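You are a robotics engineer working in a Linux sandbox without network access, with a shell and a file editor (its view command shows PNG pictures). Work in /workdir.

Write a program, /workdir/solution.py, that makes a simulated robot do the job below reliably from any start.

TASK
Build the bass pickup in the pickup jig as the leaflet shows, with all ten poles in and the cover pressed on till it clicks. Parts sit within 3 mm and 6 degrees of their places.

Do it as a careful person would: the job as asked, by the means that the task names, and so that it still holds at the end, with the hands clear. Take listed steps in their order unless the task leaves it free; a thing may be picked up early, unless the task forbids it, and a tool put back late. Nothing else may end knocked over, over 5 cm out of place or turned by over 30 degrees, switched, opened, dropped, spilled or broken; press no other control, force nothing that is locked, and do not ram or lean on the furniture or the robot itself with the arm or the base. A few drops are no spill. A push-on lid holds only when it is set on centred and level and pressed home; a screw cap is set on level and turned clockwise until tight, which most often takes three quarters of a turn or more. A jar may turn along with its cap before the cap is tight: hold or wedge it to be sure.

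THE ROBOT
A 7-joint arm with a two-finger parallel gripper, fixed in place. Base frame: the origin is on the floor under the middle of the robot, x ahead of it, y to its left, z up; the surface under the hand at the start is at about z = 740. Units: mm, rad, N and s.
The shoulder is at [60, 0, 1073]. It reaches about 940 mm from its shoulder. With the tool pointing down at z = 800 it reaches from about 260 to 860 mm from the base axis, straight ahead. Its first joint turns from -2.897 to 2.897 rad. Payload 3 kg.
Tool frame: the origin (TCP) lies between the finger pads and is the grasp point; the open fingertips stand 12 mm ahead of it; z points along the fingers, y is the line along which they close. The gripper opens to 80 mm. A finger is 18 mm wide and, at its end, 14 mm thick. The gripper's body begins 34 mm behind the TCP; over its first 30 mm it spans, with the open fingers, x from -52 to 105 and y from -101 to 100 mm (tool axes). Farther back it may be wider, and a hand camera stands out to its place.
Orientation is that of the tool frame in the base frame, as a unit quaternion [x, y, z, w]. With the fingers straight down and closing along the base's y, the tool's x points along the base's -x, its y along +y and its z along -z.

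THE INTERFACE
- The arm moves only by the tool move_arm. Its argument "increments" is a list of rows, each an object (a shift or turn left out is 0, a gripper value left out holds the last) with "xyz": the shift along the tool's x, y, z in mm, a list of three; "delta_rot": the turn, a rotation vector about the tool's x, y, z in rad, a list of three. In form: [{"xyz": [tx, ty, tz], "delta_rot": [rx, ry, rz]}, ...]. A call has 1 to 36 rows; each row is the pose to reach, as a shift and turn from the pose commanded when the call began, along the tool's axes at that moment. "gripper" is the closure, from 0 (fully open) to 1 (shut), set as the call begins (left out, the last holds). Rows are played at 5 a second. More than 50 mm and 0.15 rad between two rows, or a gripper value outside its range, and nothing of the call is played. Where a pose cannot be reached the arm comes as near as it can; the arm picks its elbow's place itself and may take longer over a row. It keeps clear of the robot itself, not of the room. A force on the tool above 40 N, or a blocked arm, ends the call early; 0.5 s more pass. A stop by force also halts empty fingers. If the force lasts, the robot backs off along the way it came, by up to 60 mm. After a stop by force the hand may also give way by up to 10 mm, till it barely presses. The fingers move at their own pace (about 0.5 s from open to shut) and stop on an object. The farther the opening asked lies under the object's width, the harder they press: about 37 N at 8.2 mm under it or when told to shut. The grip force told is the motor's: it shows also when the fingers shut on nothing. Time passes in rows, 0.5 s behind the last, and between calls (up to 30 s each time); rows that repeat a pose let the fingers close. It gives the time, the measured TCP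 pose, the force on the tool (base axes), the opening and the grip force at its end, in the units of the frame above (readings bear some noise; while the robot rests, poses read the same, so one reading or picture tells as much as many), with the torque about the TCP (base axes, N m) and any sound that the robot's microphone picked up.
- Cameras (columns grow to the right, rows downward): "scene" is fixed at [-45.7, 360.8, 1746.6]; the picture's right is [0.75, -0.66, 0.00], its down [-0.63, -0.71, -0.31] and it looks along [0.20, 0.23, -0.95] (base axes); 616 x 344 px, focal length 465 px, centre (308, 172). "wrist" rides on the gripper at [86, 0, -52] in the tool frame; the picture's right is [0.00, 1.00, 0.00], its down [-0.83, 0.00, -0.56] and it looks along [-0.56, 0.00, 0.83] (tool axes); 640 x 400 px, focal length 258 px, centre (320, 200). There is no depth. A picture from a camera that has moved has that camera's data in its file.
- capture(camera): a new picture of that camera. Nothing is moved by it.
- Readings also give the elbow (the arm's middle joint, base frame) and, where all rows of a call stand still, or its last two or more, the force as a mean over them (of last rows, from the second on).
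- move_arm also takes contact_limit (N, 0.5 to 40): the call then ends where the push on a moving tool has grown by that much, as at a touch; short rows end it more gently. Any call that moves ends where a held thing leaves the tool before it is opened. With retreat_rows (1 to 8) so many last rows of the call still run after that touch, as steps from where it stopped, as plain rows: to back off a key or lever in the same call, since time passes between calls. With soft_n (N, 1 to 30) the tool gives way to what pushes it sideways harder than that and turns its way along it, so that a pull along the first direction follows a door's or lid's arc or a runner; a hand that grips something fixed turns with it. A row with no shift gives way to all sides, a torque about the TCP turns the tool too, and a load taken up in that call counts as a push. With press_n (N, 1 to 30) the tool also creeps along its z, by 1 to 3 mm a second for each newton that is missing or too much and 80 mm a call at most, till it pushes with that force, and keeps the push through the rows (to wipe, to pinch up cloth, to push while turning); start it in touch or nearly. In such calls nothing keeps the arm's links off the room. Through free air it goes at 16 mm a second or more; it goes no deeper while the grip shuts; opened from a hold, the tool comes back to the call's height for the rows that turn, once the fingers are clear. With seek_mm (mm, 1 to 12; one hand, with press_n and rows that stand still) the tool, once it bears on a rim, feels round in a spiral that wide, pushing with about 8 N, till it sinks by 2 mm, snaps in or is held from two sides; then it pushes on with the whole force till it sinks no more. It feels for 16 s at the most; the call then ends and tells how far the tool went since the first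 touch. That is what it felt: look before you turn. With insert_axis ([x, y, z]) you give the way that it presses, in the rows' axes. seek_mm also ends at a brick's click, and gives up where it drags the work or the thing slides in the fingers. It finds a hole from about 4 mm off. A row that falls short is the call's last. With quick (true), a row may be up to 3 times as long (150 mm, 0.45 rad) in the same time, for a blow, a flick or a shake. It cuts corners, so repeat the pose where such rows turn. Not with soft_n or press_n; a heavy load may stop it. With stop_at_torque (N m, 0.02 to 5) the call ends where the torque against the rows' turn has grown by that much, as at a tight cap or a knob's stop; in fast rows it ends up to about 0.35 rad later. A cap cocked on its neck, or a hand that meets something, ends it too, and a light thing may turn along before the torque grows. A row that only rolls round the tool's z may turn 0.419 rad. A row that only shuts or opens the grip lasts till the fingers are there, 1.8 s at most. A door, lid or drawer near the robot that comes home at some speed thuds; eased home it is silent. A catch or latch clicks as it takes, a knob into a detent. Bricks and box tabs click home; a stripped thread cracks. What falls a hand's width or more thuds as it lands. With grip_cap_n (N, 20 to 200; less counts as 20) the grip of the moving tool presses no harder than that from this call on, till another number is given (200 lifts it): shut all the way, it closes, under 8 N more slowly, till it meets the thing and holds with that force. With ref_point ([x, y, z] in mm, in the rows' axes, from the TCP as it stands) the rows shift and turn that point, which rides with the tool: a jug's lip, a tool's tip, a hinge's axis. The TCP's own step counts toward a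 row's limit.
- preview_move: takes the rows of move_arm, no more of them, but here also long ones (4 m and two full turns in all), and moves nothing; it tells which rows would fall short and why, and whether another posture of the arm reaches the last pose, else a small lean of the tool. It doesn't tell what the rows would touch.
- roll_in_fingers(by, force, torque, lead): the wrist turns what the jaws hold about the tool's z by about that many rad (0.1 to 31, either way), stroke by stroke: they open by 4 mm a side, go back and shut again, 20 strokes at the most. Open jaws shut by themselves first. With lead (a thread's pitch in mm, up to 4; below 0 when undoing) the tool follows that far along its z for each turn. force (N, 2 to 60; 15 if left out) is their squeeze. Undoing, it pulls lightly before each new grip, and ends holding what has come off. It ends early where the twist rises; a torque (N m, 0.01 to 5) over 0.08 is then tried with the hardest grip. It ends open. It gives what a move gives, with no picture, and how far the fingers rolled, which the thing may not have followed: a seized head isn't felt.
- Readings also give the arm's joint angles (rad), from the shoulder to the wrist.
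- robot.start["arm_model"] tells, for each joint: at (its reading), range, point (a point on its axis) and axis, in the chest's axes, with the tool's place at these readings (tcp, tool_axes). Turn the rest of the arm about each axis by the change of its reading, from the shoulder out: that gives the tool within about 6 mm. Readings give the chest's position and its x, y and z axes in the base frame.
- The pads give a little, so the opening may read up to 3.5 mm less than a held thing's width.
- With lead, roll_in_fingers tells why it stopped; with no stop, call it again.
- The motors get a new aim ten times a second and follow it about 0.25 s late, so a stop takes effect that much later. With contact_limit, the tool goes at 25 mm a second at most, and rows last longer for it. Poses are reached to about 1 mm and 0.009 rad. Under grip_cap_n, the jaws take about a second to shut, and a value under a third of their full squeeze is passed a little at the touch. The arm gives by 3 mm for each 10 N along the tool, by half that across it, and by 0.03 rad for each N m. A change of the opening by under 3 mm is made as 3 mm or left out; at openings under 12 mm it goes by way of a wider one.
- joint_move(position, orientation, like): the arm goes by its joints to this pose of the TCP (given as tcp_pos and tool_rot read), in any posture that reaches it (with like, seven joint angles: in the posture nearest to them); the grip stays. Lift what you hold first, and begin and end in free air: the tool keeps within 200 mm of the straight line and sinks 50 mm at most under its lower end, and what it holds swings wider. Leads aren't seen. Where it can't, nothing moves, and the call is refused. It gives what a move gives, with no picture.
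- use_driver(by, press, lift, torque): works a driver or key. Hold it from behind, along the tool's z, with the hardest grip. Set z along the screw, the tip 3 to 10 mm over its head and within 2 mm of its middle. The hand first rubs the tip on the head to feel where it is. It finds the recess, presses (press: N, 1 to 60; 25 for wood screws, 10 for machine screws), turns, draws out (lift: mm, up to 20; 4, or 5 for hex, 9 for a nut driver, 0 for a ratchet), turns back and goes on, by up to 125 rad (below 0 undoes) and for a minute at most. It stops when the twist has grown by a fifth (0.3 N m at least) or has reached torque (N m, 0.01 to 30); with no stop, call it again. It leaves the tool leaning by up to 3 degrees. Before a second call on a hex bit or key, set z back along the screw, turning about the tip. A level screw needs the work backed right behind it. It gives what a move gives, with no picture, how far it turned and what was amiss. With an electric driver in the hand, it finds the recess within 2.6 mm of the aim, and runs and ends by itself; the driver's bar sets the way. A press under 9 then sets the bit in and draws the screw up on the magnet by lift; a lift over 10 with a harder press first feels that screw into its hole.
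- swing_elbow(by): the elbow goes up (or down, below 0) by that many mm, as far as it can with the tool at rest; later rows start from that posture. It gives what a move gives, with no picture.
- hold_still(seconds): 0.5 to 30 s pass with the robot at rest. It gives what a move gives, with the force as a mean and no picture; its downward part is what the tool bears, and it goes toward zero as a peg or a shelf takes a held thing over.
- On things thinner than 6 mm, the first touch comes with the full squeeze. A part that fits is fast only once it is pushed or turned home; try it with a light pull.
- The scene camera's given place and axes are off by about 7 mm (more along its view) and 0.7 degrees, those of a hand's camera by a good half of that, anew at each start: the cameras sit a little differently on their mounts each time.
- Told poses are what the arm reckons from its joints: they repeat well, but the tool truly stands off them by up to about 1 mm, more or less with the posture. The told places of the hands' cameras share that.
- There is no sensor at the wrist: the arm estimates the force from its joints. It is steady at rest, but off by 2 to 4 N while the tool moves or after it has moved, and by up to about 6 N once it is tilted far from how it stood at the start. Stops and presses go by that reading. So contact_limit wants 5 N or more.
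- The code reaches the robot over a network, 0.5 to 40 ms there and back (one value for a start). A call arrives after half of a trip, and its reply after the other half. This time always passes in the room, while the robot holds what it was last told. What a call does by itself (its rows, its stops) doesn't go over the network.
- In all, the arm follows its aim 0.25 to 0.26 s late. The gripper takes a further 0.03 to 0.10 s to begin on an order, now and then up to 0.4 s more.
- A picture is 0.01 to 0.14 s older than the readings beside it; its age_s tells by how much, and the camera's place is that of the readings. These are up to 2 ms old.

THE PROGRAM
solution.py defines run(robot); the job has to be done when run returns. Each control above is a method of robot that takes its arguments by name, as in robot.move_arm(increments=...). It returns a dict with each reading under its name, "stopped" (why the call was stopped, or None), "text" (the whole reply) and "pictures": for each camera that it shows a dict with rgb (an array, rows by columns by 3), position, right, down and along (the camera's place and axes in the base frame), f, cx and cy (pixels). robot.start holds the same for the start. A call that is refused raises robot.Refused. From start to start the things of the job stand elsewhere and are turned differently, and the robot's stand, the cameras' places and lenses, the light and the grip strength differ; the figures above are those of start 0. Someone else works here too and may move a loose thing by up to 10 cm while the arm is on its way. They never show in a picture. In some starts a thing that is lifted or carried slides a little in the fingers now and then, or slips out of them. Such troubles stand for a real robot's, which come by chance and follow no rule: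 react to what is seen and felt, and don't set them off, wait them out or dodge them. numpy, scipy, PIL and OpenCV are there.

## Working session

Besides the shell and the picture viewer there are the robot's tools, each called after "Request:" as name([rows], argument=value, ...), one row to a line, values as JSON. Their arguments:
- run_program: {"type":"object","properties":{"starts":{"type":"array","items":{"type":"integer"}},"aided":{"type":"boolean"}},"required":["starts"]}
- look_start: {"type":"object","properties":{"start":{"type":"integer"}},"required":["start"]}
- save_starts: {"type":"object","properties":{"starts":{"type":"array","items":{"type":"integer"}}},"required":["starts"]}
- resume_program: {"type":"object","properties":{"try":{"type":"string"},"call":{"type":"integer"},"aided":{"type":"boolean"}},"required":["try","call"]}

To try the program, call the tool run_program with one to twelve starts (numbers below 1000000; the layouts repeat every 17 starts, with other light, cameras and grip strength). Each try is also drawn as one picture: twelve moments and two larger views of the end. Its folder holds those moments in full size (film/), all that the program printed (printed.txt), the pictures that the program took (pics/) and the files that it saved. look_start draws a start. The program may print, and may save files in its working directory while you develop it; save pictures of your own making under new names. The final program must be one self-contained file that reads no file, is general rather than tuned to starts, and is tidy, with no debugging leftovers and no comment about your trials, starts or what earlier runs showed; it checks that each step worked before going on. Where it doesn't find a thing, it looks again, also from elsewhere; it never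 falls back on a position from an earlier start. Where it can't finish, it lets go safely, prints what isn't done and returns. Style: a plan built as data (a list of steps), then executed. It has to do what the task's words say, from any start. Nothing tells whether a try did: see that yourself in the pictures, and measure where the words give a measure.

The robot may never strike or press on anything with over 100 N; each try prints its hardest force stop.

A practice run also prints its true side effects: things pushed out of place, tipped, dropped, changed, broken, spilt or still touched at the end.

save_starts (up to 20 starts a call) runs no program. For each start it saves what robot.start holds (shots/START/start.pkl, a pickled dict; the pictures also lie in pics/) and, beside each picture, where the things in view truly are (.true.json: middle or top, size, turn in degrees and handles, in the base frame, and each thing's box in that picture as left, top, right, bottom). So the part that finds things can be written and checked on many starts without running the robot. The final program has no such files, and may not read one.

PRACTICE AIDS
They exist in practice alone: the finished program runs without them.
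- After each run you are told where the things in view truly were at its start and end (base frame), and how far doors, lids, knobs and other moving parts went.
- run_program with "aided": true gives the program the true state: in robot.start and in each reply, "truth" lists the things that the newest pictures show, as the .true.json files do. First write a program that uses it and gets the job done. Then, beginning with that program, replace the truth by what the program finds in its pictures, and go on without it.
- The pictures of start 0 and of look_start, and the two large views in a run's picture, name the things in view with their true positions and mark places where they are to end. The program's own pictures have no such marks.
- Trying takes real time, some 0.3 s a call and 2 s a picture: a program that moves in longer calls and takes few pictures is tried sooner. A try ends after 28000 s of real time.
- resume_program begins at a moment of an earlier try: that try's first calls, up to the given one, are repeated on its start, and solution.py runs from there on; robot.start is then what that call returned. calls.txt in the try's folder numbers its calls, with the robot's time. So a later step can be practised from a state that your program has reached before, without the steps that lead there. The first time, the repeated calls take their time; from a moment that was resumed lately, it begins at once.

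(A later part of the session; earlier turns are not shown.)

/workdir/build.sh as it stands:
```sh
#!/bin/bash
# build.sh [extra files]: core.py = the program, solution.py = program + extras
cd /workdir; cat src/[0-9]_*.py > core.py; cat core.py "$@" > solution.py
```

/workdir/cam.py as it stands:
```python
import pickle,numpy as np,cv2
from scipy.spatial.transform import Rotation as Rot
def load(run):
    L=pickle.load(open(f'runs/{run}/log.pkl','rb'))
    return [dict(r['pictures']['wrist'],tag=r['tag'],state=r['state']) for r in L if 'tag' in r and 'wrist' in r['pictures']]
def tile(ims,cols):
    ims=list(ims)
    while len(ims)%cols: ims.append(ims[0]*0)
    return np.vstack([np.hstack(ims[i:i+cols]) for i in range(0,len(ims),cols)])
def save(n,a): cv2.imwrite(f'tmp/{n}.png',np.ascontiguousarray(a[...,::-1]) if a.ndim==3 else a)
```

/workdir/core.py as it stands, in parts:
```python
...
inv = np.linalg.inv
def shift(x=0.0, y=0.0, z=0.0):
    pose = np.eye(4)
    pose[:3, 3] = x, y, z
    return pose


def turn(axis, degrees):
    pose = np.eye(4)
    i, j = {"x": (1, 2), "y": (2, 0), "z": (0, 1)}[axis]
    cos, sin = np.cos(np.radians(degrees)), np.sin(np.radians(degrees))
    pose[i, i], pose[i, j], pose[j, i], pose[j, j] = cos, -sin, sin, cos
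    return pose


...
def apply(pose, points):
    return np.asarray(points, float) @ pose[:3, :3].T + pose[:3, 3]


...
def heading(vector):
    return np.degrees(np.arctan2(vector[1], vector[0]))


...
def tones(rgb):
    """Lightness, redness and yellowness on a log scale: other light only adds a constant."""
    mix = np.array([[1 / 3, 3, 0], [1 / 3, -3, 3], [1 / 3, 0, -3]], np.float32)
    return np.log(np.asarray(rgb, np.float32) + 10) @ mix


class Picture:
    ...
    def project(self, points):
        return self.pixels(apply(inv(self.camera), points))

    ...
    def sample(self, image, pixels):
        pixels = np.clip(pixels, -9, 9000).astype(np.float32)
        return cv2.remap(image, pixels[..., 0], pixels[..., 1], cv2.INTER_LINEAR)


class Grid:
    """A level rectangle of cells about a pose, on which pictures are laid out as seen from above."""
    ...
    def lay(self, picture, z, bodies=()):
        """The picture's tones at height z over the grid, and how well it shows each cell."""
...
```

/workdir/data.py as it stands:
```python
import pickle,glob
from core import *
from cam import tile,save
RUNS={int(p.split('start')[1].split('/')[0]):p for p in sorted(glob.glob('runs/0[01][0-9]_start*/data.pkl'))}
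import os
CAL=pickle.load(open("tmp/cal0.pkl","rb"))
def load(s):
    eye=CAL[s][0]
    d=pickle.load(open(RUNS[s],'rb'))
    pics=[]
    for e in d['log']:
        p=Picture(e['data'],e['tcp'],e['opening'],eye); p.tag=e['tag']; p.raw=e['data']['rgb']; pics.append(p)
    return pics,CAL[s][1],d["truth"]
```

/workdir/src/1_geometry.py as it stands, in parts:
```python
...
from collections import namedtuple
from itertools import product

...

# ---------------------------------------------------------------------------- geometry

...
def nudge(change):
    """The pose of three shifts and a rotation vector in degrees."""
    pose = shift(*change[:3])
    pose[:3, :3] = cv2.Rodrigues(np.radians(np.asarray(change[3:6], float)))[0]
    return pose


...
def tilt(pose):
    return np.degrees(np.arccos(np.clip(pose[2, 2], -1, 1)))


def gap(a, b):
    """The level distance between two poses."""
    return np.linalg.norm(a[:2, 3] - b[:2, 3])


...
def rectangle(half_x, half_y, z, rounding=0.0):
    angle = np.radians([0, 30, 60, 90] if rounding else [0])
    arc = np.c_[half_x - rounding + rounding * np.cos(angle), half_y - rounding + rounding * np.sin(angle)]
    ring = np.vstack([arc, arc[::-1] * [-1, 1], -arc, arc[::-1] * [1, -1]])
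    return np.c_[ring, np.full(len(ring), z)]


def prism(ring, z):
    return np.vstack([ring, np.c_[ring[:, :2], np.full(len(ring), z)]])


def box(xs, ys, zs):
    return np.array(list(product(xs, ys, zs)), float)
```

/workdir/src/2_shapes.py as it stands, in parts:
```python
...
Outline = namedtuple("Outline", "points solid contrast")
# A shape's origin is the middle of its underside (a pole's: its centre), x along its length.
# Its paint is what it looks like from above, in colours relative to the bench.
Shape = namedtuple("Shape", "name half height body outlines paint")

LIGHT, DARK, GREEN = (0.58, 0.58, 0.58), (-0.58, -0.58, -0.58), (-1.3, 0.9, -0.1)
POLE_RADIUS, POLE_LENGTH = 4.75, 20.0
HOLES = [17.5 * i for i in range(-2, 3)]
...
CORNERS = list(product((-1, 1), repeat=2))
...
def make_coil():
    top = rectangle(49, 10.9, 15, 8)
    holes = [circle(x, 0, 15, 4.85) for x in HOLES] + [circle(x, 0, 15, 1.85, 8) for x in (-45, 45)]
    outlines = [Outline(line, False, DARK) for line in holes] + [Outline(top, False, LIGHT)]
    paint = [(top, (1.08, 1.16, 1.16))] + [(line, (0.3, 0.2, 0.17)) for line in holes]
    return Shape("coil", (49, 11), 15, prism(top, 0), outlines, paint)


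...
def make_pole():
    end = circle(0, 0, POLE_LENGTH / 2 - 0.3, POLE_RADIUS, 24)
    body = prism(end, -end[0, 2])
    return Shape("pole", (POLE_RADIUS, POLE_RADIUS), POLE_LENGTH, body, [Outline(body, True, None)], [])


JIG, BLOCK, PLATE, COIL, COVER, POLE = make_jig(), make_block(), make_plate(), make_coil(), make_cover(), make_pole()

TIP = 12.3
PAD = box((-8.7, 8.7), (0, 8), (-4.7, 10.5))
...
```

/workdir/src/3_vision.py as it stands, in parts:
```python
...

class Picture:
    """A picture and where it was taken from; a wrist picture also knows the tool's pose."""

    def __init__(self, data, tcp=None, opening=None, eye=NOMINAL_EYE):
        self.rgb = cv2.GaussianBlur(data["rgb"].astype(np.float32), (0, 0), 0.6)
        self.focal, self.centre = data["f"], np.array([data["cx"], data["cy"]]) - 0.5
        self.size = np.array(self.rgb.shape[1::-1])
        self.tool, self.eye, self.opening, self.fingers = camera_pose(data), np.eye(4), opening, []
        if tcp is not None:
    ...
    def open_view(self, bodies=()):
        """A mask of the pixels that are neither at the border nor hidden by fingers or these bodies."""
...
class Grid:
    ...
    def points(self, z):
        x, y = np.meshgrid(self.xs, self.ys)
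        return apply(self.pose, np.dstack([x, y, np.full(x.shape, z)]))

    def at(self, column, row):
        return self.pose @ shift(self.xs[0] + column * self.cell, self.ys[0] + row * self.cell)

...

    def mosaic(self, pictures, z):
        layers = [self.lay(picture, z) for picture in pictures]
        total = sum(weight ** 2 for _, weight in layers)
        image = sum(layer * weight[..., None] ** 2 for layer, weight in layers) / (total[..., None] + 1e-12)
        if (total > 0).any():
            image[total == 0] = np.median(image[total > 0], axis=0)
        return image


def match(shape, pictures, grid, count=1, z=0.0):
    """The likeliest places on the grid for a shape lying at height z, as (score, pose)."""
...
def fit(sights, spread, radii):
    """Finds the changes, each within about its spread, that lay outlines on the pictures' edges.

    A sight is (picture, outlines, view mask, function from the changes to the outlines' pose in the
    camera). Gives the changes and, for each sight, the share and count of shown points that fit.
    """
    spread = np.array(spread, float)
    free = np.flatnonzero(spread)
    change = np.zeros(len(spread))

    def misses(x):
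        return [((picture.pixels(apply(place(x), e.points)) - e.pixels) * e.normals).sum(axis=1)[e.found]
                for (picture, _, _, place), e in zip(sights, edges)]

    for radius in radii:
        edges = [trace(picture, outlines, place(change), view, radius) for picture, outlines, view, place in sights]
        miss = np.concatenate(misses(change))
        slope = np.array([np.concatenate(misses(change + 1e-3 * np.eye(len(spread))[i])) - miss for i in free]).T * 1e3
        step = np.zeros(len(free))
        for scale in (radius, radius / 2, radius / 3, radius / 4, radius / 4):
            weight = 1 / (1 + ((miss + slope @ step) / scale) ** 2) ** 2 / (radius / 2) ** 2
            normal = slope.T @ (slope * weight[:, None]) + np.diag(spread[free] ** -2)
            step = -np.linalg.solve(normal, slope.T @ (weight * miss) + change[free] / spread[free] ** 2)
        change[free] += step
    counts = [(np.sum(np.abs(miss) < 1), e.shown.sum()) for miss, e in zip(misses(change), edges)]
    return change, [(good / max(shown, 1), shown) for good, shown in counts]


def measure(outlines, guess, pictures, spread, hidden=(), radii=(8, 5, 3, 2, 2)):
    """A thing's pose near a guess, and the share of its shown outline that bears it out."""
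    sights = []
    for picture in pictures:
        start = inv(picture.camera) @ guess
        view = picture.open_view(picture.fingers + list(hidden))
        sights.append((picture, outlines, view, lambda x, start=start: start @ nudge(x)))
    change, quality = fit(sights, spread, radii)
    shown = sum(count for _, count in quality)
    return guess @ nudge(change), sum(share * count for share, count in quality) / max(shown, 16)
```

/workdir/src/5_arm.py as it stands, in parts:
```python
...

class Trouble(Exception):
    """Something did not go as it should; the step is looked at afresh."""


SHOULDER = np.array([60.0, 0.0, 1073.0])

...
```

View /workdir/tmp/a.png

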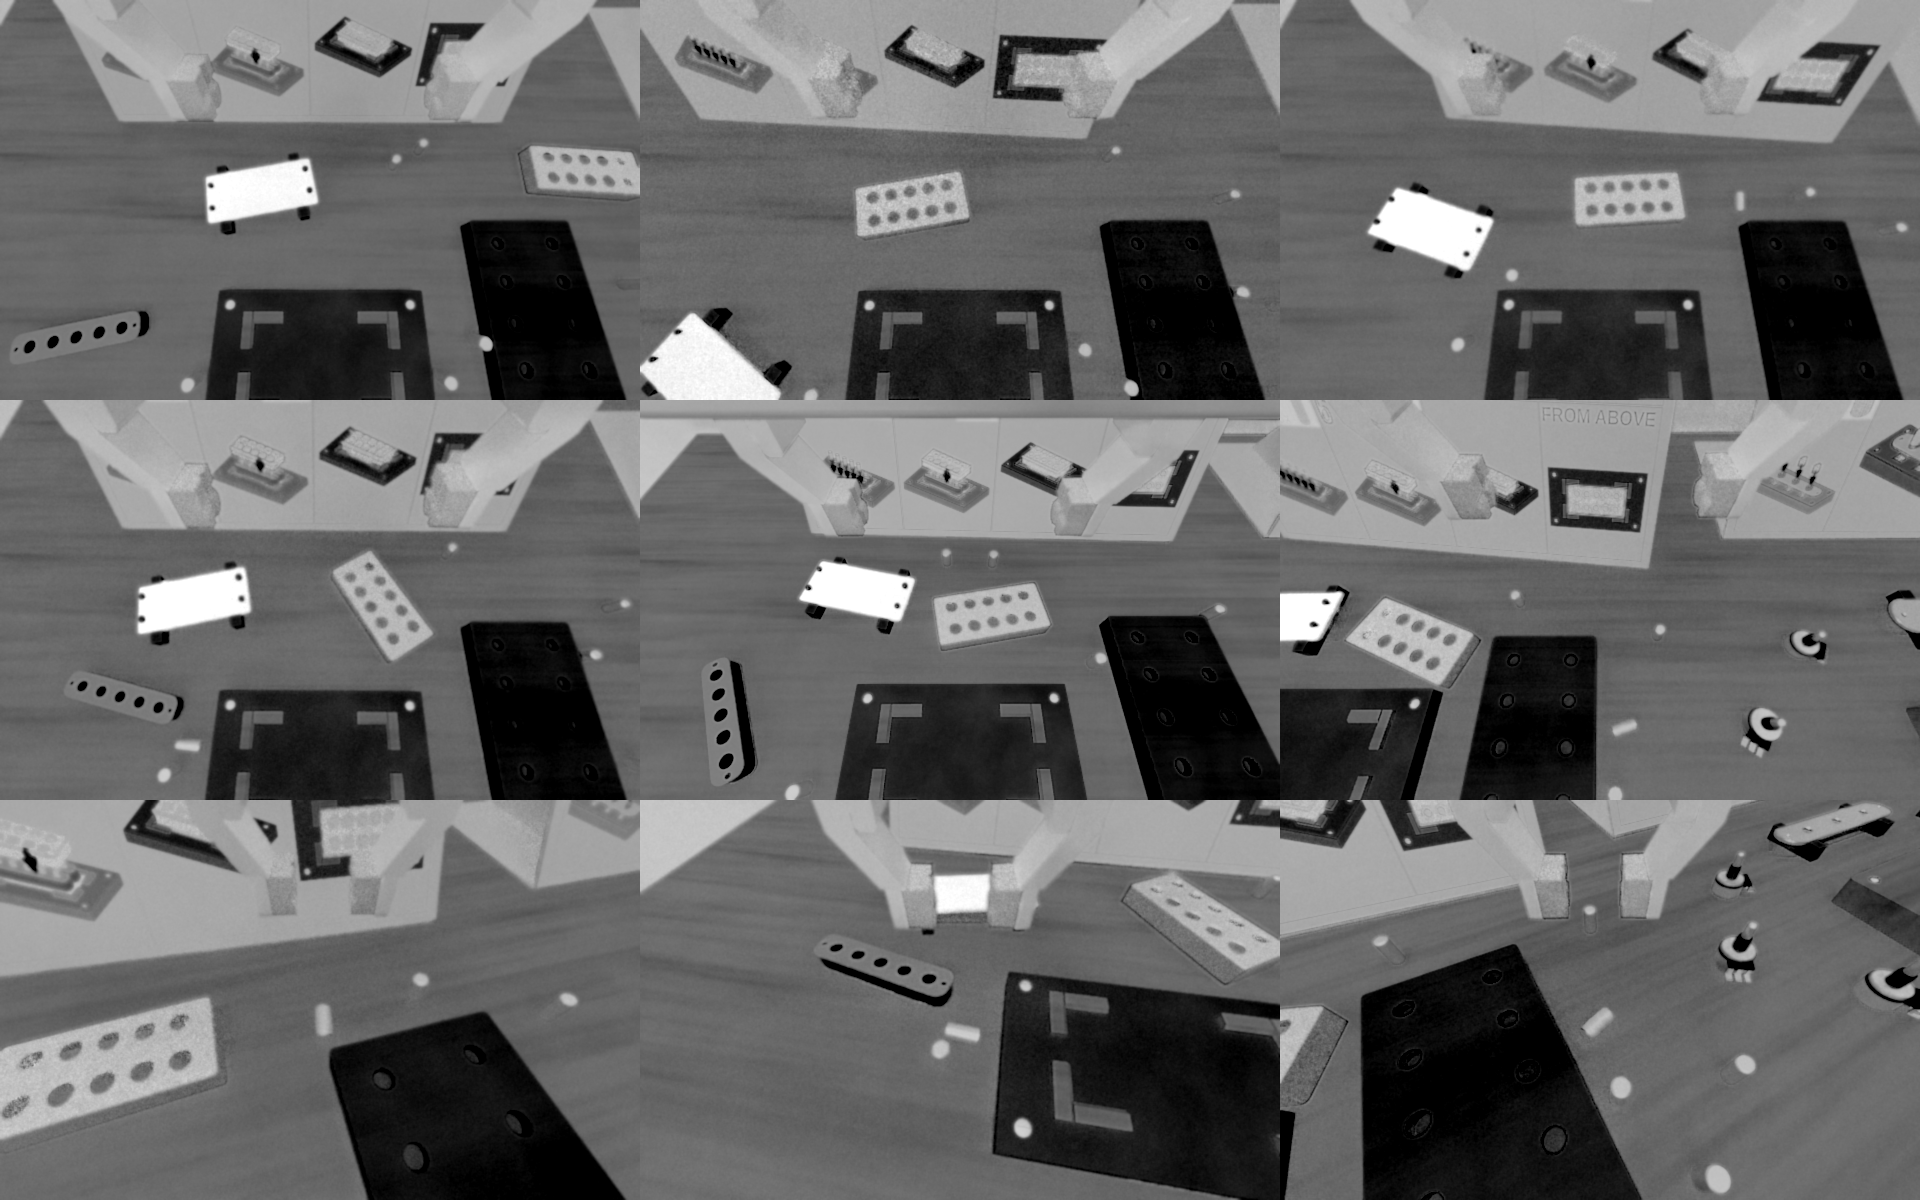

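```bash
cd /workdir && python3 -c "
import cv2,numpy as np
from cam import *
ims=[cv2.imread(f'runs/003_start3/pics/{n}_wrist.png')[::-1,::-1,::-1] for n in ('004','006','013','015')]
save('a',cv2.resize(tile(ims,2),None,fx=1.4,fy=1.4,interpolation=cv2.INTER_CUBIC))
"
```

```text
(no output)
```

View /workdir/tmp/a.png

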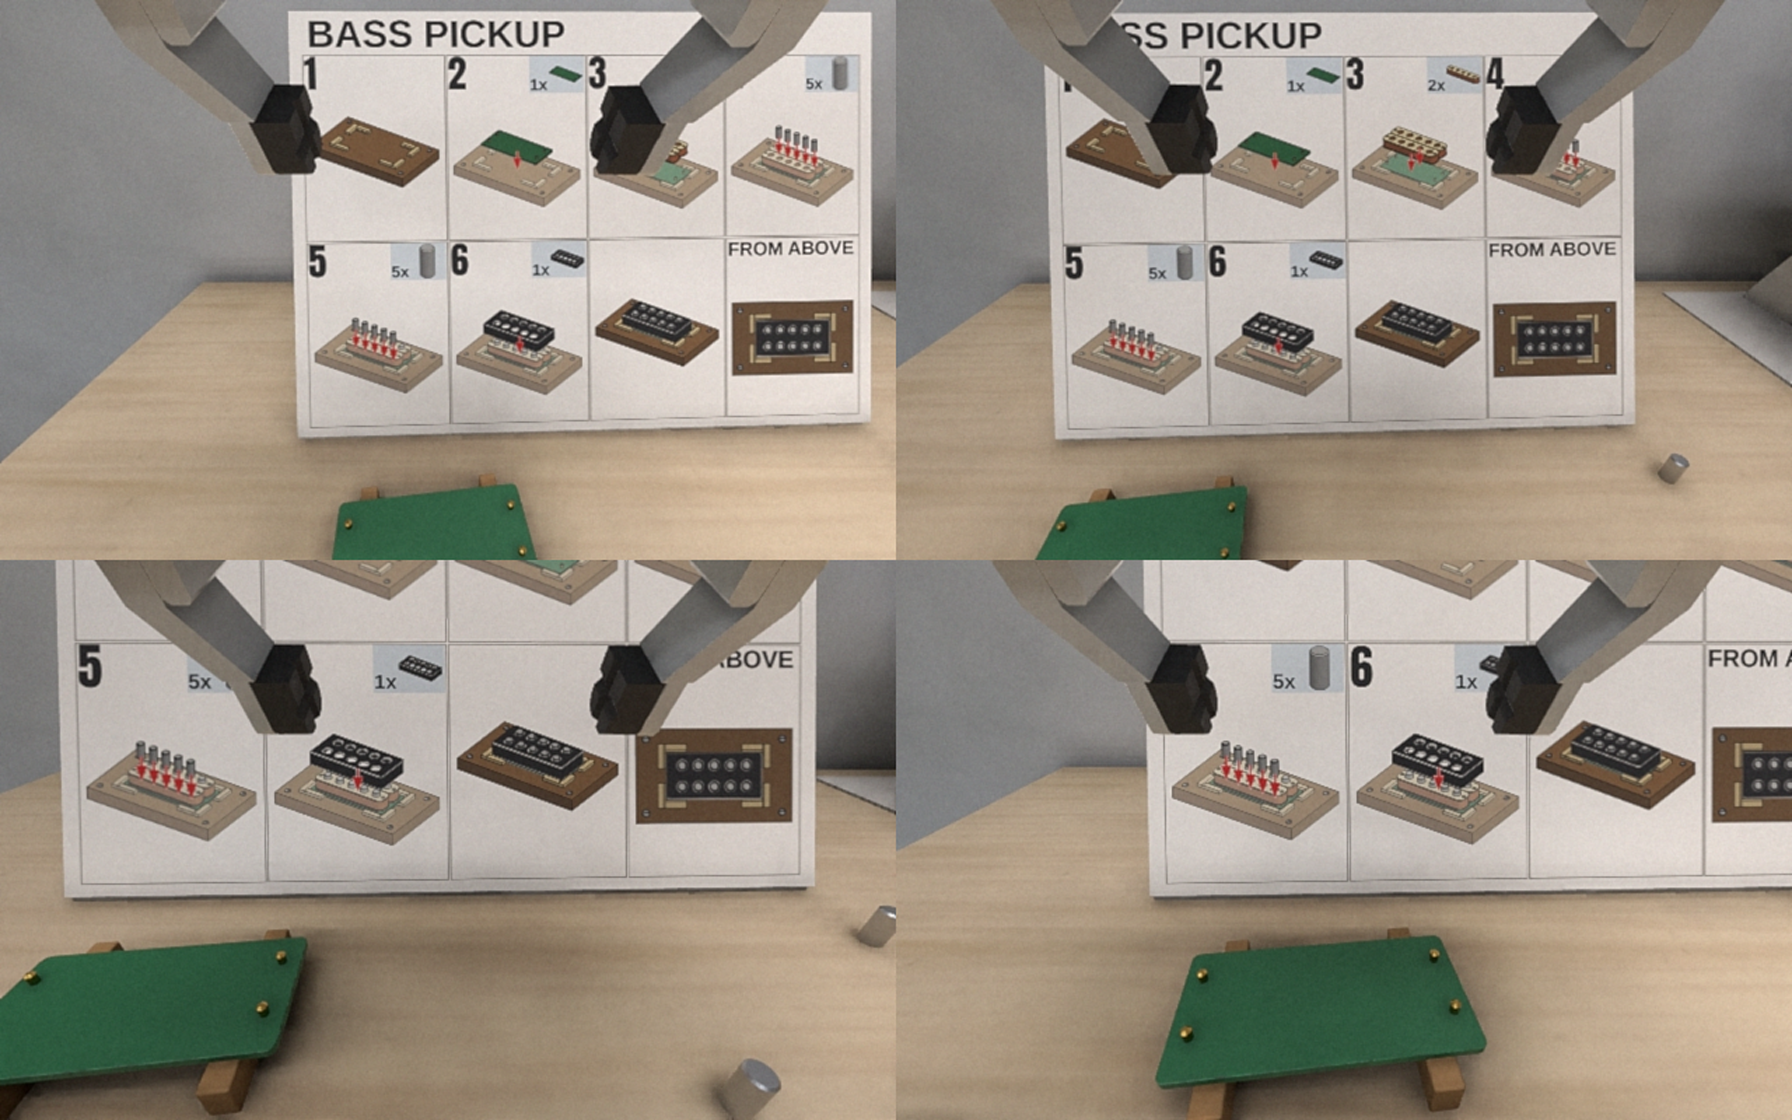

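```bash
cd /workdir && python3 - <<'E'
from data import *
np.set_printoptions(precision=2,suppress=True,linewidth=170)
for s in sorted(RUNS):
    pics,J,T=load(s)
    sv=[p for p in pics if p.tag in('survey',)]
    G=Grid(J,300,180,3)
    med=[]
    for p in sv:
        l,w=G.lay(p,0); med.append(np.median(l[w>0],0))
    med=np.array(med)
    tops=[]
    for t in T:
        if t['name']=='pole piece':
            c=np.array(t['centre']); c[2]+=10 if t['tilt']<10 else 3
            p=min(sv,key=lambda p:np.linalg.norm(p.project(c)-[320,170]))
            tops.append(tones(p.sample(p.rgb,p.project(c)[None,None]))[0,0]-med.mean(0))
    print(s,'bench',med.mean(0),med.std(0),'tops',np.mean(tops,0),np.std(tops,0))
    P=np.array([t['centre'] for t in T if t['name']=='pole piece'])
    d={}
    for t in T+[dict(name='jig',centre=J[:3,3],size=[170,100],yaw=heading(J[:,0]))]:
        if t['name']!='pole piece':
            q=np.abs(apply(inv(shift(*t['centre'])@turn('z',t['yaw'])),P)[:,:2])-np.array(t['size'][:2])/2
            k=t['name'].split()[-1]; d[k]=min(d.get(k,999),int(np.linalg.norm(np.maximum(q,0),axis=1).min()))
    print('   ',d)
E
```

```text
0 bench [5.14 0.31 0.58] [0.08 0.01 0.01] tops [-0.01 -0.33 -0.54] [0.21 0.02 0.03]
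    {'baseplate': 83, 'coil': 52, 'cover': 81, 'rest': 94, 'block': 7, 'leaflet': 34, 'pot': 65, 'plate': 220, 'jig': 12}
1 bench [5.   0.41 0.61] [0.08 0.01 0.02] tops [ 0.04 -0.31 -0.56] [0.25 0.02 0.04]
    {'baseplate': 28, 'coil': 65, 'cover': 65, 'rest': 32, 'block': 14, 'leaflet': 23, 'pot': 84, 'plate': 241, 'jig': 49}
2 bench [5.08 0.24 0.56] [0.06 0.01 0.01] tops [-0.07 -0.33 -0.53] [0.28 0.02 0.04]
    {'baseplate': 23, 'coil': 113, 'cover': 118, 'block': 8, 'pot': 55, 'rest': 31, 'leaflet': 30, 'plate': 223, 'jig': 12}
3 bench [5.07 0.35 0.48] [0.05 0.01 0.01] tops [ 0.07 -0.33 -0.54] [0.3  0.03 0.03]
    {'baseplate': 56, 'coil': 140, 'cover': 86, 'block': 18, 'pot': 39, 'rest': 47, 'leaflet': 38, 'jig': 18}
4 bench [4.98 0.4  0.6 ] [0.09 0.01 0.02] tops [ 0.13 -0.33 -0.55] [0.3  0.02 0.02]
    {'baseplate': 168, 'coil': 69, 'cover': 48, 'rest': 179, 'block': 14, 'leaflet': 53, 'pot': 61, 'plate': 215, 'jig': 11}
5 bench [5.13 0.41 0.67] [0.05 0.01 0.02] tops [-0.11 -0.32 -0.53] [0.2  0.03 0.05]
    {'baseplate': 29, 'coil': 110, 'cover': 41, 'rest': 20, 'block': 4, 'leaflet': 31, 'pot': 90, 'plate': 262, 'jig': 8}
7 bench [4.99 0.28 0.44] [0.1  0.01 0.01] tops [-0.17 -0.31 -0.51] [0.38 0.08 0.12]
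    {'baseplate': 36, 'coil': 45, 'cover': 58, 'block': 22, 'rest': 47, 'leaflet': 65, 'pot': 93, 'plate': 213, 'jig': 11}
11 bench [5.1  0.4  0.63] [0.09 0.01 0.01] tops [ 0.06 -0.31 -0.55] [0.24 0.02 0.05]
    {'baseplate': 39, 'coil': 137, 'cover': 82, 'rest': 33, 'block': 25, 'leaflet': 54, 'pot': 127, 'plate': 222, 'jig': 20}
12 bench [4.84 0.3  0.68] [0.11 0.01 0.01] tops [ 0.04 -0.31 -0.55] [0.34 0.03 0.08]
    {'baseplate': 41, 'coil': 40, 'cover': 38, 'rest': 41, 'block': 5, 'leaflet': 36, 'pot': 103, 'jig': 28}
14 bench [4.96 0.53 0.77] [0.09 0.01 0.01] tops [-0.03 -0.29 -0.53] [0.15 0.03 0.06]
    {'baseplate': 98, 'coil': 20, 'cover': 70, 'block': 14, 'rest': 89, 'leaflet': 29, 'pot': 49, 'jig': 23}
```

```bash
cd /workdir && cat > src/4_bench.py <<'E'
# ---------------------------------------------------------------------------- the work place

class Thing:
    """A shape at a pose."""

    def __init__(self, shape, pose):
        self.shape, self.pose = shape, pose

    @property
    def body(self):
        return apply(self.pose, self.shape.body)

    def distance(self, points):
        """How far the points are outside the box round the thing; below 0 inside it."""
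        low, high = self.shape.body.min(axis=0), self.shape.body.max(axis=0)
        over = np.abs(apply(inv(self.pose), points) - (low + high) / 2) - (high - low) / 2
        return np.linalg.norm(np.maximum(over, 0), axis=-1) + np.minimum(over.max(axis=-1), 0)


def lying(pose):
    return 45 < tilt(pose) < 135


def greyness(layer, wood):
    """0 for the bench's wood, about 1 for steel or paper, below 0 for darker wood."""
    return (wood[1] + wood[2] - layer[..., 1] - layer[..., 2]) / 0.86


def spot_poles(pictures, grid, z, wood, things):
    """The poles on a surface at height z, as (score, pose).

    Only what faces up on a pole looks grey: a disc if it stands, a bar if it lies.
    """
    x, y = np.meshgrid(*[np.arange(-16, 16.1, grid.cell)] * 2)
    found = []
    for level, yaws in ((POLE_LENGTH, [None]), (1.4 * POLE_RADIUS, range(0, 180, 12))):
        taller = [thing.body for thing in things if thing.body[:, 2].max() > grid.pose[2, 3] + z + level]
        grey = greyness(grid.mosaic(pictures, z + level, taller), wood)
        grey = np.maximum(cv2.GaussianBlur(grey, (0, 0), 0.8 / grid.cell), 0)
        grey[grid.footprint([thing.body for thing in things if thing.shape in (PLATE, COVER)], 3) > 0] = 0
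        for yaw in yaws:
            if yaw is None:
                outside = np.hypot(x, y) - POLE_RADIUS
                pose = shift(z=z + POLE_LENGTH / 2)
            else:
                along, across, _ = np.abs(apply(turn("z", -yaw), np.dstack([x, y, 0 * x]))).transpose(2, 0, 1)
                outside = np.maximum(along - POLE_LENGTH / 2, across - 0.85 * POLE_RADIUS)
                pose = shift(z=z + POLE_RADIUS) @ turn("z", yaw) @ turn("y", 90)
            core, ring = outside < -2.2, np.abs(outside - 3.2) < 0.6
            score = cv2.erode(grey, core.astype(np.uint8)) - cv2.dilate(grey, ring.astype(np.uint8))
            score = cv2.GaussianBlur(score, (0, 0), 0.7 / grid.cell)
            for row, column in np.argwhere((score > 0.1) & (score == cv2.dilate(score, np.ones((7, 7), np.uint8)))):
                found.append((float(score[row, column]), grid.at(column, row) @ pose))
    best = []
    for score, pose in sorted(found, key=lambda spot: -spot[0]):
        if all(gap(pose, other) > 8.5 for _, other in best):
            best.append((score, pose))
    return best
E
python3 - <<'E'
s=open('src/3_vision.py').read()
s=s.replace('''    def mosaic(self, pictures, z):
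        layers = [self.lay(picture, z) for picture in pictures]
''','''    def cells(self, points):
        return (apply(inv(self.pose), points)[..., :2] - [self.xs[0], self.ys[0]]) / self.cell

    def footprint(self, bodies, margin):
        mask = np.zeros((len(self.ys), len(self.xs)), np.uint8)
        for body in bodies:
            cv2.fillConvexPoly(mask, cv2.convexHull(self.cells(body).round().astype(np.int32)), 1)
        return cv2.dilate(mask, disc(margin / self.cell))

    def mosaic(self, pictures, z, bodies=()):
        layers = [self.lay(picture, z, bodies) for picture in pictures]
''')
s=s.replace('''class Picture:''','''def disc(radius):
    return cv2.getStructuringElement(cv2.MORPH_ELLIPSE, (2 * round(radius) + 1,) * 2)


class Picture:''')
s=s.replace("    return guess @ nudge(change), sum","    return guess @ nudge(change), sum")
open('src/3_vision.py','w').write(s)
s=open('src/2_shapes.py').read()
s=s.replace('''Shape = namedtuple("Shape", "name half height body outlines paint")
''','''Shape = dataclass(eq=False)(type("Shape", (), {}))
''') if 0 else s
s=s.replace('''# A shape's origin is the middle of its underside (a pole's: its centre), x along its length.
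# Its paint is what it looks like from above, in colours relative to the bench.
Shape = namedtuple("Shape", "name half height body outlines paint")
''','''

@dataclass(eq=False)
class Shape:
    """The origin is the middle of the underside (a pole's: its centre), x runs along the length.

    The paint is what the thing looks like from above, in colours relative to the bench.
    """
    name: str
    half: tuple
    height: float
    body: np.ndarray
    outlines: list
    paint: list

''')
open('src/2_shapes.py','w').write(s)
s=open('src/1_geometry.py').read()
s=s.replace("from itertools","from dataclasses import dataclass\nfrom itertools")
open('src/1_geometry.py','w').write(s)
E
./build.sh; cat > t_sv.py <<'E'
from data import *
import time
np.set_printoptions(precision=2,suppress=True,linewidth=170)
NM={'baseplate':'green baseplate','coil':'wound bass coil','cover':'black bass cover','pole block':'drilled pole block'}
for s in sorted(RUNS):
    pics,J,T=load(s)
    J=shift(*J[:3,3])@turn('z',heading(J[:,0]))
    sv=[p for p in pics if p.tag in('survey',)]
    t0=time.time()
    things=[Thing(JIG,J)]
    coarse=Grid(J,440,300,2.5); txt=''
    for shape,n,z in ((PLATE,1,14),(COIL,2,0),(COVER,1,0),(BLOCK,1,0)):
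        txt+=' | '+shape.name
        for k,(sc,g) in enumerate(match(shape,sv,coarse,n+1,z)):
            pose,sh=measure(shape.outlines,g,sv,(5,5,3,1,1,5))
            e=min(np.linalg.norm(np.array(t['centre'][:2])-pose[:2,3]) for t in T if t['name']==NM[shape.name])
            txt+=f' {sc:.2f}/{sh:.2f}/{e:.1f}/{pose[2,3]-J[2,3]:.1f}'
            if k<n: things.append(Thing(shape,pose))
    print(s,txt,round(time.time()-t0,1))
    t0=time.time()
    wood=np.median(coarse.mosaic(sv,0),axis=(0,1))
    f=spot_poles(sv,Grid(J,440,300,1),0,wood,things)
    txt=''
    for sc,p in f[:18]:
        t=min((t for t in T if t['name']=='pole piece'),key=lambda t:np.linalg.norm(np.array(t['centre'][:2])-p[:2,3]))
        e=np.linalg.norm(np.array(t['centre'][:2])-p[:2,3])
        u=apply(inv(J),p[:3,3])
        if abs(u[0])<85 and abs(u[1])<50: continue
        txt+=f' {sc:.2f}{"L" if lying(p) else ""}'+(f'/{e:.1f}' if e<5 and (t['tilt']>45)==lying(p) else f'/X{u[:2].round()}')
    print('    ',txt,round(time.time()-t0,1))
E
python3 t_sv.py
```

```text
0  | baseplate 0.93/0.75/1.1/14.7 0.41/0.29/43.4/14.7 | coil 0.59/0.80/1.1/-1.5 0.48/0.74/0.5/0.1 0.43/0.58/18.6/-1.6 | cover 0.82/0.79/0.4/1.6 0.49/0.02/776.8/-0.4 | pole block 0.61/0.75/1.2/0.0 0.41/0.19/194.5/3.5 4.0
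      0.77/0.7 0.77/0.6 0.76/1.2 0.76/0.5 0.75/0.7 0.73/0.2 0.72/0.9 0.70/0.3 0.56/0.3 0.51/0.8 0.27/X[418. -30.] 0.24/X[411.  95.] 0.19L/X[333.  11.] 0.18L/X[412. -57.] 0.7
1  | baseplate 0.92/0.57/1.7/14.1 0.41/0.25/42.3/13.1 | coil 0.67/0.56/0.8/0.2 0.56/0.36/17.0/0.9 0.54/0.40/18.8/0.6 | cover 0.83/0.57/2.6/0.9 0.49/0.03/570.0/-0.4 | pole block 0.57/0.58/2.1/0.2 0.42/0.17/181.6/-1.9 3.6
      0.82/1.9 0.77/1.2 0.75/2.3 0.71/1.4 0.71/1.6 0.70/1.8 0.68/2.4 0.67/1.6 0.52/1.0 0.51/1.5 0.29/X[411.  98.] 0.27/X[416. -30.] 0.17L/X[333.  12.] 0.11L/X[411. -56.] 0.7
2  | baseplate 0.83/0.87/0.3/14.0 0.37/0.36/44.8/14.6 | coil 0.53/0.92/0.8/-0.6 0.47/0.69/18.2/0.3 0.45/1.00/1.2/0.3 | cover 0.87/0.83/0.3/0.5 0.49/0.15/440.7/0.1 | pole block 0.58/0.98/0.8/0.6 0.40/0.19/192.4/2.1 3.6
      0.78/0.2 0.78/0.7 0.77/1.2 0.75/0.3 0.70/0.7 0.68/0.8 0.68/0.5 0.63/0.2 0.60/0.6 0.58/0.7 0.31/X[412.  93.] 0.26/X[417. -32.] 0.17/X[ -4. 300.] 0.16L/X[334.   9.] 0.7
3  | baseplate 0.91/0.92/0.8/14.6 0.41/0.41/41.5/14.9 | coil 0.54/1.00/0.9/0.4 0.53/0.96/1.3/0.3 0.43/0.66/18.8/0.3 | cover 0.77/0.96/0.2/0.8 0.48/0.15/411.6/-1.9 | pole block 0.63/1.00/0.5/0.6 0.43/0.18/187.7/-0.2 3.5
      0.74/0.7 0.71/0.4 0.71/0.6 0.70/0.7 0.68/1.2 0.67/1.3 0.66/1.3 0.66/0.5 0.65/1.3 0.61/1.2 0.33/X[416. -32.] 0.23L/X[143. 300.] 0.16L/X[333.   9.] 0.14L/X[411. -59.] 0.7
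4  | baseplate 0.93/0.56/1.0/14.1 0.42/0.29/38.3/14.6 | coil 0.60/0.67/1.1/-0.1 0.53/0.43/17.7/-0.2 0.48/0.43/17.6/-0.3 | cover 0.79/0.60/0.9/0.5 0.48/0.03/558.2/-0.2 | pole block 0.64/0.63/0.8/-0.1 0.42/0.15/183.9/5.1 3.6
      0.74/0.5 0.74/0.4 0.71/0.9 0.71/0.4 0.70/1.2 0.69/0.3 0.69/0.6 0.61/1.0 0.59/0.7 0.49L/0.7 0.32/X[417. -30.] 0.26/X[411.  97.] 0.21L/X[333.  11.] 0.11/X[435. 297.] 0.7
5  | baseplate 0.93/0.92/1.4/15.2 0.42/0.44/40.2/15.4 | coil 0.54/0.99/1.1/0.3 0.52/0.96/1.7/0.9 0.44/0.66/17.6/0.3 | cover 0.86/1.00/1.4/0.8 0.50/0.03/600.4/0.1 | pole block 0.60/0.99/1.3/-0.1 0.41/0.17/211.7/0.7 3.5
      0.80/1.0 0.73/1.8 0.72/1.8 0.72/0.8 0.69/0.8 0.68/0.8 0.66/1.2 0.64/1.9 0.61/1.3 0.54/1.3 0.26L/X[333.   9.] 0.26/X[416. -32.] 0.24/X[411.  93.] 0.15/X[ 96. 300.] 0.8
7  | baseplate 0.91/0.94/1.0/14.5 0.41/0.42/40.9/14.8 | coil 0.53/1.00/0.8/0.7 0.45/0.68/18.4/0.6 0.43/1.00/0.1/0.8 | cover 0.88/0.98/0.7/0.7 0.47/0.14/508.0/-0.1 | pole block 0.65/0.98/0.7/0.4 0.41/0.23/196.3/5.7 3.7
      0.72/0.2 0.72/0.4 0.71/0.2 0.71/1.6 0.69/0.5 0.65/0.3 0.63/1.1 0.61/1.4 0.55/1.2 0.47L/0.6 0.34/X[411.  95.] 0.29L/X[333.   9.] 0.28/X[416. -32.] 0.11L/X[410. -58.] 0.7
11  | baseplate 0.91/0.95/0.4/14.0 0.42/0.47/38.4/14.0 | coil 0.48/0.97/0.5/0.3 0.43/0.95/0.7/0.1 0.43/0.66/17.8/-0.1 | cover 0.79/1.00/0.1/0.8 0.47/0.15/394.4/-0.9 | pole block 0.68/0.99/0.7/0.2 0.43/0.24/216.9/-1.9 3.7
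      0.80/0.5 0.70/0.5 0.70/0.5 0.67/0.5 0.64/0.5 0.62/0.5 0.59/0.5 0.57L/0.5 0.52/0.5 0.51L/1.0 0.29/X[416. -32.] 0.19L/X[334.   9.] 0.16/X[411.  93.] 0.13L/X[-82. 298.] 0.7
12  | baseplate 0.90/0.77/0.9/14.6 0.39/0.37/44.2/15.2 | coil 0.65/1.00/0.3/0.5 0.63/0.96/0.4/-0.3 0.56/0.64/17.6/0.6 | cover 0.85/0.98/0.6/0.5 0.52/0.01/554.6/0.3 | pole block 0.61/0.96/0.7/0.3 0.48/0.23/300.9/0.7 3.7
      0.87/0.1 0.78/0.4 0.76/0.6 0.76/0.2 0.72/0.4 0.72/1.0 0.71/0.3 0.70/1.4 0.56/1.2 0.53/1.5 0.32/X[412.  95.] 0.19/X[415. -33.] 0.15L/X[-411.  300.] 0.15L/X[334.   9.] 0.7
14  | baseplate 0.92/0.85/1.0/14.4 0.41/0.34/41.0/14.8 | coil 0.49/0.91/1.4/0.9 0.47/0.60/18.9/1.1 0.39/0.87/1.3/1.2 | cover 0.85/0.80/2.2/1.4 0.48/0.11/489.0/-0.5 | pole block 0.63/0.96/1.4/0.7 0.42/0.20/192.3/4.1 3.8
      0.89/1.9 0.78/1.8 0.77/1.6 0.67/2.4 0.66/2.0 0.66/1.7 0.65/1.2 0.63L/1.4 0.58/1.6 0.56/1.9 0.27/X[416. -32.] 0.24/X[412.  93.] 0.22L/X[334.   9.] 0.7
```

```bash
cd /workdir && python3 - <<'E'
s=open('src/2_shapes.py').read()
s=s.replace('''LIGHT, DARK, GREEN = (0.58, 0.58, 0.58), (-0.58, -0.58, -0.58), (-1.3, 0.9, -0.1)
''','''LIGHT, DARK, GREEN, GREY = (0.58, 0.58, 0.58), (-0.58, -0.58, -0.58), (-1.3, 0.9, -0.1), (-1.0, -0.1, 1.35)
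''')
s=s.replace('''    paint = [(top, (1.08, 1.16, 1.16))] + [(line, (0.3, 0.2, 0.17)) for line in holes]
''','''    paint = [(rectangle(52, 14, 15, 10), (0.8, 0.68, 0.6)), (top, (1.08, 1.16, 1.16))]
    paint += [(line, (0.3, 0.2, 0.17)) for line in holes]
''')
s=s.replace('''    return Shape("pole", (POLE_RADIUS, POLE_RADIUS), POLE_LENGTH, body, [Outline(body, True, None)], [])
''','''    outlines = [Outline(end, False, GREY), Outline(body, True, None)]
    return Shape("pole", (POLE_RADIUS, POLE_RADIUS), POLE_LENGTH, body, outlines, [])
''')
a=s.index("TIP = 12.3")
s=s[:a]+'''STOP = Shape("jig stop", (15.5, 13), 21, prism(rectangle(15.5, 13, 21), 0), [], [])

# The hand in the tool frame: convex pieces that hide the view, and points that must stay clear.
TIP, PAD = 12.3, 8.8
FINGER = [box((-9, 9), (0, 14), (-6, 11.5)),
          np.vstack([box((-9, 9), (6, 14), (-4,)), box((-12, 12), (13, 26), (-22, -40))])]
FINGER_POINTS = np.vstack([box(np.linspace(-PAD, PAD, 4), (0, 7, 14), (TIP, 4, -4)),
                           box((-10.5, 0, 10.5), (10, 20), (-13,)), box((-12, 0, 12), (13, 26), (-22, -32))])
HAND_POINTS = np.array([(x, y, z) for x, z, half_y in (
    (-35, -34, 101), (-18, -34, 101), (0, -34, 101), (18, -34, 101), (35, -34, 101), (-52, -45, 101), (52, -45, 101),
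    (-53, -64, 101), (-55, -82, 101), (-55, -100, 101), (-60, -125, 70), (-60, -160, 70), (-70, -220, 70),
    (70, -48, 55), (88, -53, 55), (105, -57.5, 55), (113, -75, 55), (113, -95, 55), (70, -220, 70))
    for y in np.linspace(-half_y, half_y, 13)])
NOMINAL_EYE = shift(86.4, 0, -52.6) @ turn("y", -34.215) @ turn("z", 90)


def on_both_fingers(points, opening):
    return [(points + [0, opening / 2, 0]) * [1, side, 1] for side in (-1, 1)]


'''
open('src/2_shapes.py','w').write(s)

s=open('src/3_vision.py').read()
s=s.replace("counts = [(np.sum(np.abs(miss) < 1), e.shown.sum())","counts = [(np.sum(np.abs(miss) < 0.6 * radii[-1]), e.shown.sum())")
open('src/3_vision.py','w').write(s)

s=open('src/4_bench.py').read()
s+='''

def calibrate(pictures, jig):
    """The camera's true pose on the hand and the jig's pose, from pictures of the jig from several sides."""
    def sight(index, picture):
        def place(x):
            tool = picture.tool @ shift(*x[12 + 3 * index:15 + 3 * index])
            return inv(tool @ nudge(x[:6]) @ NOMINAL_EYE) @ jig @ nudge(x[6:12])
        return picture, JIG.outlines, picture.open_view(picture.fingers), place

    spread = [4, 4, 4, 0.6, 0.6, 0.6, 8, 8, 5, 0, 0, 3] + [0.1] * 3 * len(pictures)
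    change, quality = fit([sight(*item) for item in enumerate(pictures)], spread, (16, 10, 6, 4, 3, 2, 2))
    if min(share for share, _ in quality) < 0.55:
        raise Trouble("the pictures of the jig don't agree")
    return nudge(change[:6]) @ NOMINAL_EYE, jig @ nudge(change[6:12])


class Bench:
    """What is known of the work place: the jig, the parts in it, the loose parts and all else."""

    CLUTTER_HEIGHT, LEAFLET_HEIGHT, LEAFLET_LEAN = 36, 280, np.radians(28)

    def __init__(self, jig):
        self.jig, self.level, self.back = Thing(JIG, jig), jig[2, 3], heading(jig[:, 1])
        self.fixed = [self.jig] + [Thing(STOP, jig @ shift(45.2 * i, 20.7 * j)) for i, j in CORNERS]
        self.built, self.loose = {}, []
        self.grid = self.wood = self.off_clutter = self.leaflet_foot = None

    @property
    def things(self):
        return self.fixed + list(self.built.values()) + self.loose

    def parts(self, shape):
        return [thing for thing in self.loose if thing.shape is shape]

    def survey(self, pictures, half_x, half_y):
        self.grid = Grid(self.jig.pose, half_x, half_y, 1)
        coarse = Grid(self.jig.pose, half_x, half_y, 2.5)
        self.wood = np.median(coarse.mosaic(pictures, 0), axis=(0, 1))
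        self.loose = []
        for shape, count in ((BLOCK, 1), (PLATE, 1), (COIL, 2), (COVER, 1)):
            self.find_parts(shape, count - sum(thing.shape is shape for thing in self.built.values()), pictures, coarse)
        self.find_poles(pictures)
        self.map_clutter(pictures)

    def find_parts(self, shape, count, pictures, grid):
        if not count:
            return
        found = []
        for _, guess in match(shape, pictures, grid, 4 * count, 7):
            for z in (-7, 7):
                pose, share = measure(shape.outlines, guess @ shift(z=z), pictures, (5, 5, 5, 3, 3, 5), radii=(9, 6, 4, 3, 3))
                if share > 0.6 and self.level - 4 < pose[2, 3] < self.level + 45:
                    found.append((share, Thing(shape, pose)))
        for _, thing in sorted(found, key=lambda item: -item[0]):
            middle = apply(thing.pose, [0, 0, shape.height / 2])
            if len(self.parts(shape)) < count and all(other.distance(middle) > 0 for other in self.things):
                if tilt(thing.pose) < 3:
                    thing.pose = shift(*thing.pose[:3, 3]) @ turn("z", heading(thing.pose[:, 0]))
                self.loose.append(thing)

    def find_poles(self, pictures):
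        screws = [self.jig.pose @ shift(74 * i, 39 * j) for i, j in CORNERS]
        spots = spot_poles(pictures, self.grid, 0, self.wood, self.things)
        spots = [(score, pose) for score, pose in spots if self.support(pose) == 0]
        for thing in [self.jig] + self.parts(BLOCK):
            top = Grid(shift(*thing.pose[:2, 3], self.level) @ turn("z", heading(thing.pose[:, 0])), 100, 65, 1)
            spots += [(score, pose) for score, pose in spot_poles(pictures, top, thing.shape.height, self.wood, self.things)
                      if self.support(pose) == thing.shape.height and min(gap(pose, screw) for screw in screws) > 5]
        missing = 10 - sum(thing.shape is POLE for thing in self.built.values())
        self.loose += [Thing(POLE, pose) for score, pose in sorted(spots, key=lambda spot: -spot[0])[:missing] if score > 0.38]

    def support(self, pose):
        """The height of whatever large thing is under a place."""
        return max([thing.shape.height + (thing.shape is not JIG and thing.shape is not BLOCK) * 100
                    for thing in self.things if thing.shape not in (POLE, STOP)
                    and thing.distance(np.r_[pose[:2, 3], thing.pose[2, 3] + 1]) < 0], default=0)

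    def map_clutter(self, pictures):
        """Maps what is neither bare bench nor a known thing, and the foot of the leaning leaflets."""
        bodies = [thing.body for thing in self.things]
        layer = self.grid.mosaic(pictures, 0)
        paper = ((greyness(layer, self.wood) > 0.3) & (layer[..., 0] > self.wood[0] - 0.5)).astype(np.uint8)
        paper = cv2.morphologyEx(paper, cv2.MORPH_OPEN, np.ones((9, 61), np.uint8))
        paper[self.grid.footprint(bodies, 15) > 0] = 0
        paper[self.grid.ys < 100] = 0
        foot = np.where(paper.any(axis=0), self.grid.ys[paper.argmax(axis=0)], 1000)
        self.leaflet_foot = cv2.erode(foot[None], np.ones((1, 61), np.uint8))[0]
        layer = self.grid.mosaic(pictures, 8, bodies)
        odd = np.linalg.norm(cv2.GaussianBlur(layer - self.wood, (0, 0), 1.2) * [0.25, 1, 1], axis=2) > 0.3
        odd &= (self.grid.footprint(bodies, 4) == 0) & (self.grid.ys[:, None] < self.leaflet_foot - 8)
        odd = cv2.dilate(cv2.morphologyEx(odd.astype(np.uint8), cv2.MORPH_OPEN, disc(1)), disc(3))
        self.off_clutter = cv2.distanceTransform(1 - odd, cv2.DIST_L2, 5)

    def clearance(self, points, without=()):
        """How near the points come to anything but the bench top itself."""
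        middle = points.mean(axis=0)
        reach = np.linalg.norm(points - middle, axis=1).max() + 30
        distances = [thing.distance(points) for thing in self.things
                     if thing not in without and np.linalg.norm(thing.pose[:3, 3] - middle) < reach + sum(thing.shape.half)]
        if self.grid is not None:
            cells, height = self.grid.cells(points), points[:, 2] - self.level
            column, row = np.clip(cells.round().astype(int), 0, np.array(self.off_clutter.shape[::-1]) - 1).T
            behind = cells[:, 1] + self.grid.ys[0] - self.leaflet_foot[column]
            off_leaflet = height * np.sin(self.LEAFLET_LEAN) - behind * np.cos(self.LEAFLET_LEAN)
            distances.append(np.maximum(off_leaflet, height - self.LEAFLET_HEIGHT))
            distances.append(np.hypot(self.off_clutter[row, column], np.maximum(height - self.CLUTTER_HEIGHT, 0)))
        return np.min(distances, initial=30.0)


'''
open('src/4_bench.py','w').write(s)
s=open('src/5_arm.py').read()
a=s.index("class Trouble"); b=s.index("SHOULDER =")
tr=s[a:b]; s=s[:a]+s[b:]
open('src/5_arm.py','w').write(s)
s=open('src/1_geometry.py').read()
s=s.replace("# ---------------------------------------------------------------------------- geometry","\n"+tr+"# ---------------------------------------------------------------------------- geometry")
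open('src/1_geometry.py','w').write(s)
E
./build.sh; cat > t_sv.py <<'E'
from data import *
import time,sys
np.set_printoptions(precision=2,suppress=True,linewidth=170)
NM={'baseplate':'green baseplate','coil':'wound bass coil','cover':'black bass cover','pole block':'drilled pole block','pole':'pole piece'}
def draw(b,sv):
    l=b.grid.mosaic(sv,8); mix=np.array([[1 / 3, 3, 0], [1 / 3, -3, 3], [1 / 3, 0, -3]])
    im=np.clip(np.exp(l@inv(mix))-10,0,255).astype(np.uint8)
    im[b.off_clutter==0]=im[b.off_clutter==0]//2+np.array([120,0,0],np.uint8)
    for t in b.things: cv2.polylines(im,[cv2.convexHull(b.grid.cells(t.body).round().astype(np.int32))],True,(0,0,255),1)
    for c,f in enumerate(b.leaflet_foot):
        r=int(f-b.grid.ys[0])
        if r<len(im): im[r-1:r+1,c]=(0,255,0)
    return im[::-1]
if __name__=='__main__':
  ims=[];B={}
  for s in sorted(RUNS):
    pics,J,T=load(s)
    J=shift(*J[:3,3])@turn('z',heading(J[:,0]))
    sv=[p for p in pics if p.tag in('survey',)]
    t0=time.time(); b=Bench(J); b.survey(sv,440,300); B[s]=b
    print(s,[(t.shape.name[:5],round(min(np.linalg.norm(np.array(u['centre'][:2])-t.pose[:2,3]) for u in T if u['name']==NM[t.shape.name]).item(),1),round(t.pose[2,3].item()-740,1)) for t in b.loose if t.shape is not POLE],len(b.parts(POLE)),round(time.time()-t0,1))
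    ims.append(cv2.resize(draw(b,sv),None,fx=.72,fy=.72,interpolation=cv2.INTER_AREA))
  save('a',tile(ims[:9],3))
E
python3 t_sv.py
```

```text
0 [('pole ', 0.9, 0.2), ('basep', 0.9, 15.0), ('coil', 0.5, 0.2), ('coil', 1.0, -1.3), ('cover', 0.2, 1.8)] 10 7.4
1 [('pole ', 1.9, -0.2), ('basep', 2.2, 10.6), ('coil', 1.4, -0.5), ('coil', 1.0, 0.4), ('cover', 2.6, 0.6)] 10 7.0
2 [('pole ', 0.8, 0.2), ('basep', 0.4, 13.6), ('coil', 0.9, -0.9), ('coil', 1.2, -0.1), ('cover', 0.2, 0.2)] 10 7.0
3 [('pole ', 0.5, -0.1), ('basep', 0.8, 13.9), ('coil', 1.2, -0.4), ('coil', 0.9, -0.3), ('cover', 0.2, 0.1)] 10 6.6
4 [('pole ', 0.7, -0.1), ('basep', 0.9, 14.3), ('coil', 0.5, -0.2), ('cover', 0.8, 0.5)] 10 6.6
5 [('pole ', 1.3, -1.1), ('basep', 1.4, 14.1), ('coil', 1.6, -0.1), ('coil', 1.1, -0.7), ('cover', 1.4, -0.2)] 10 6.6
7 [('pole ', 0.7, -0.3), ('basep', 1.0, 13.7), ('coil', 0.9, 0.1), ('coil', 0.2, 0.1), ('cover', 0.7, 0.1)] 10 7.0
11 [('pole ', 0.6, -0.5), ('basep', 0.4, 13.2), ('coil', 0.4, -0.3), ('coil', 0.6, -0.5), ('cover', 0.1, 0.1)] 10 6.3
12 [('pole ', 0.7, -0.1), ('basep', 0.9, 14.1), ('coil', 0.4, 0.1), ('coil', 0.4, -0.7), ('cover', 0.6, 0.0)] 10 6.3
14 [('pole ', 1.4, -0.3), ('basep', 1.0, 13.5), ('coil', 1.2, 0.2), ('coil', 1.5, -0.1), ('cover', 2.0, 0.3)] 10 6.5
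```

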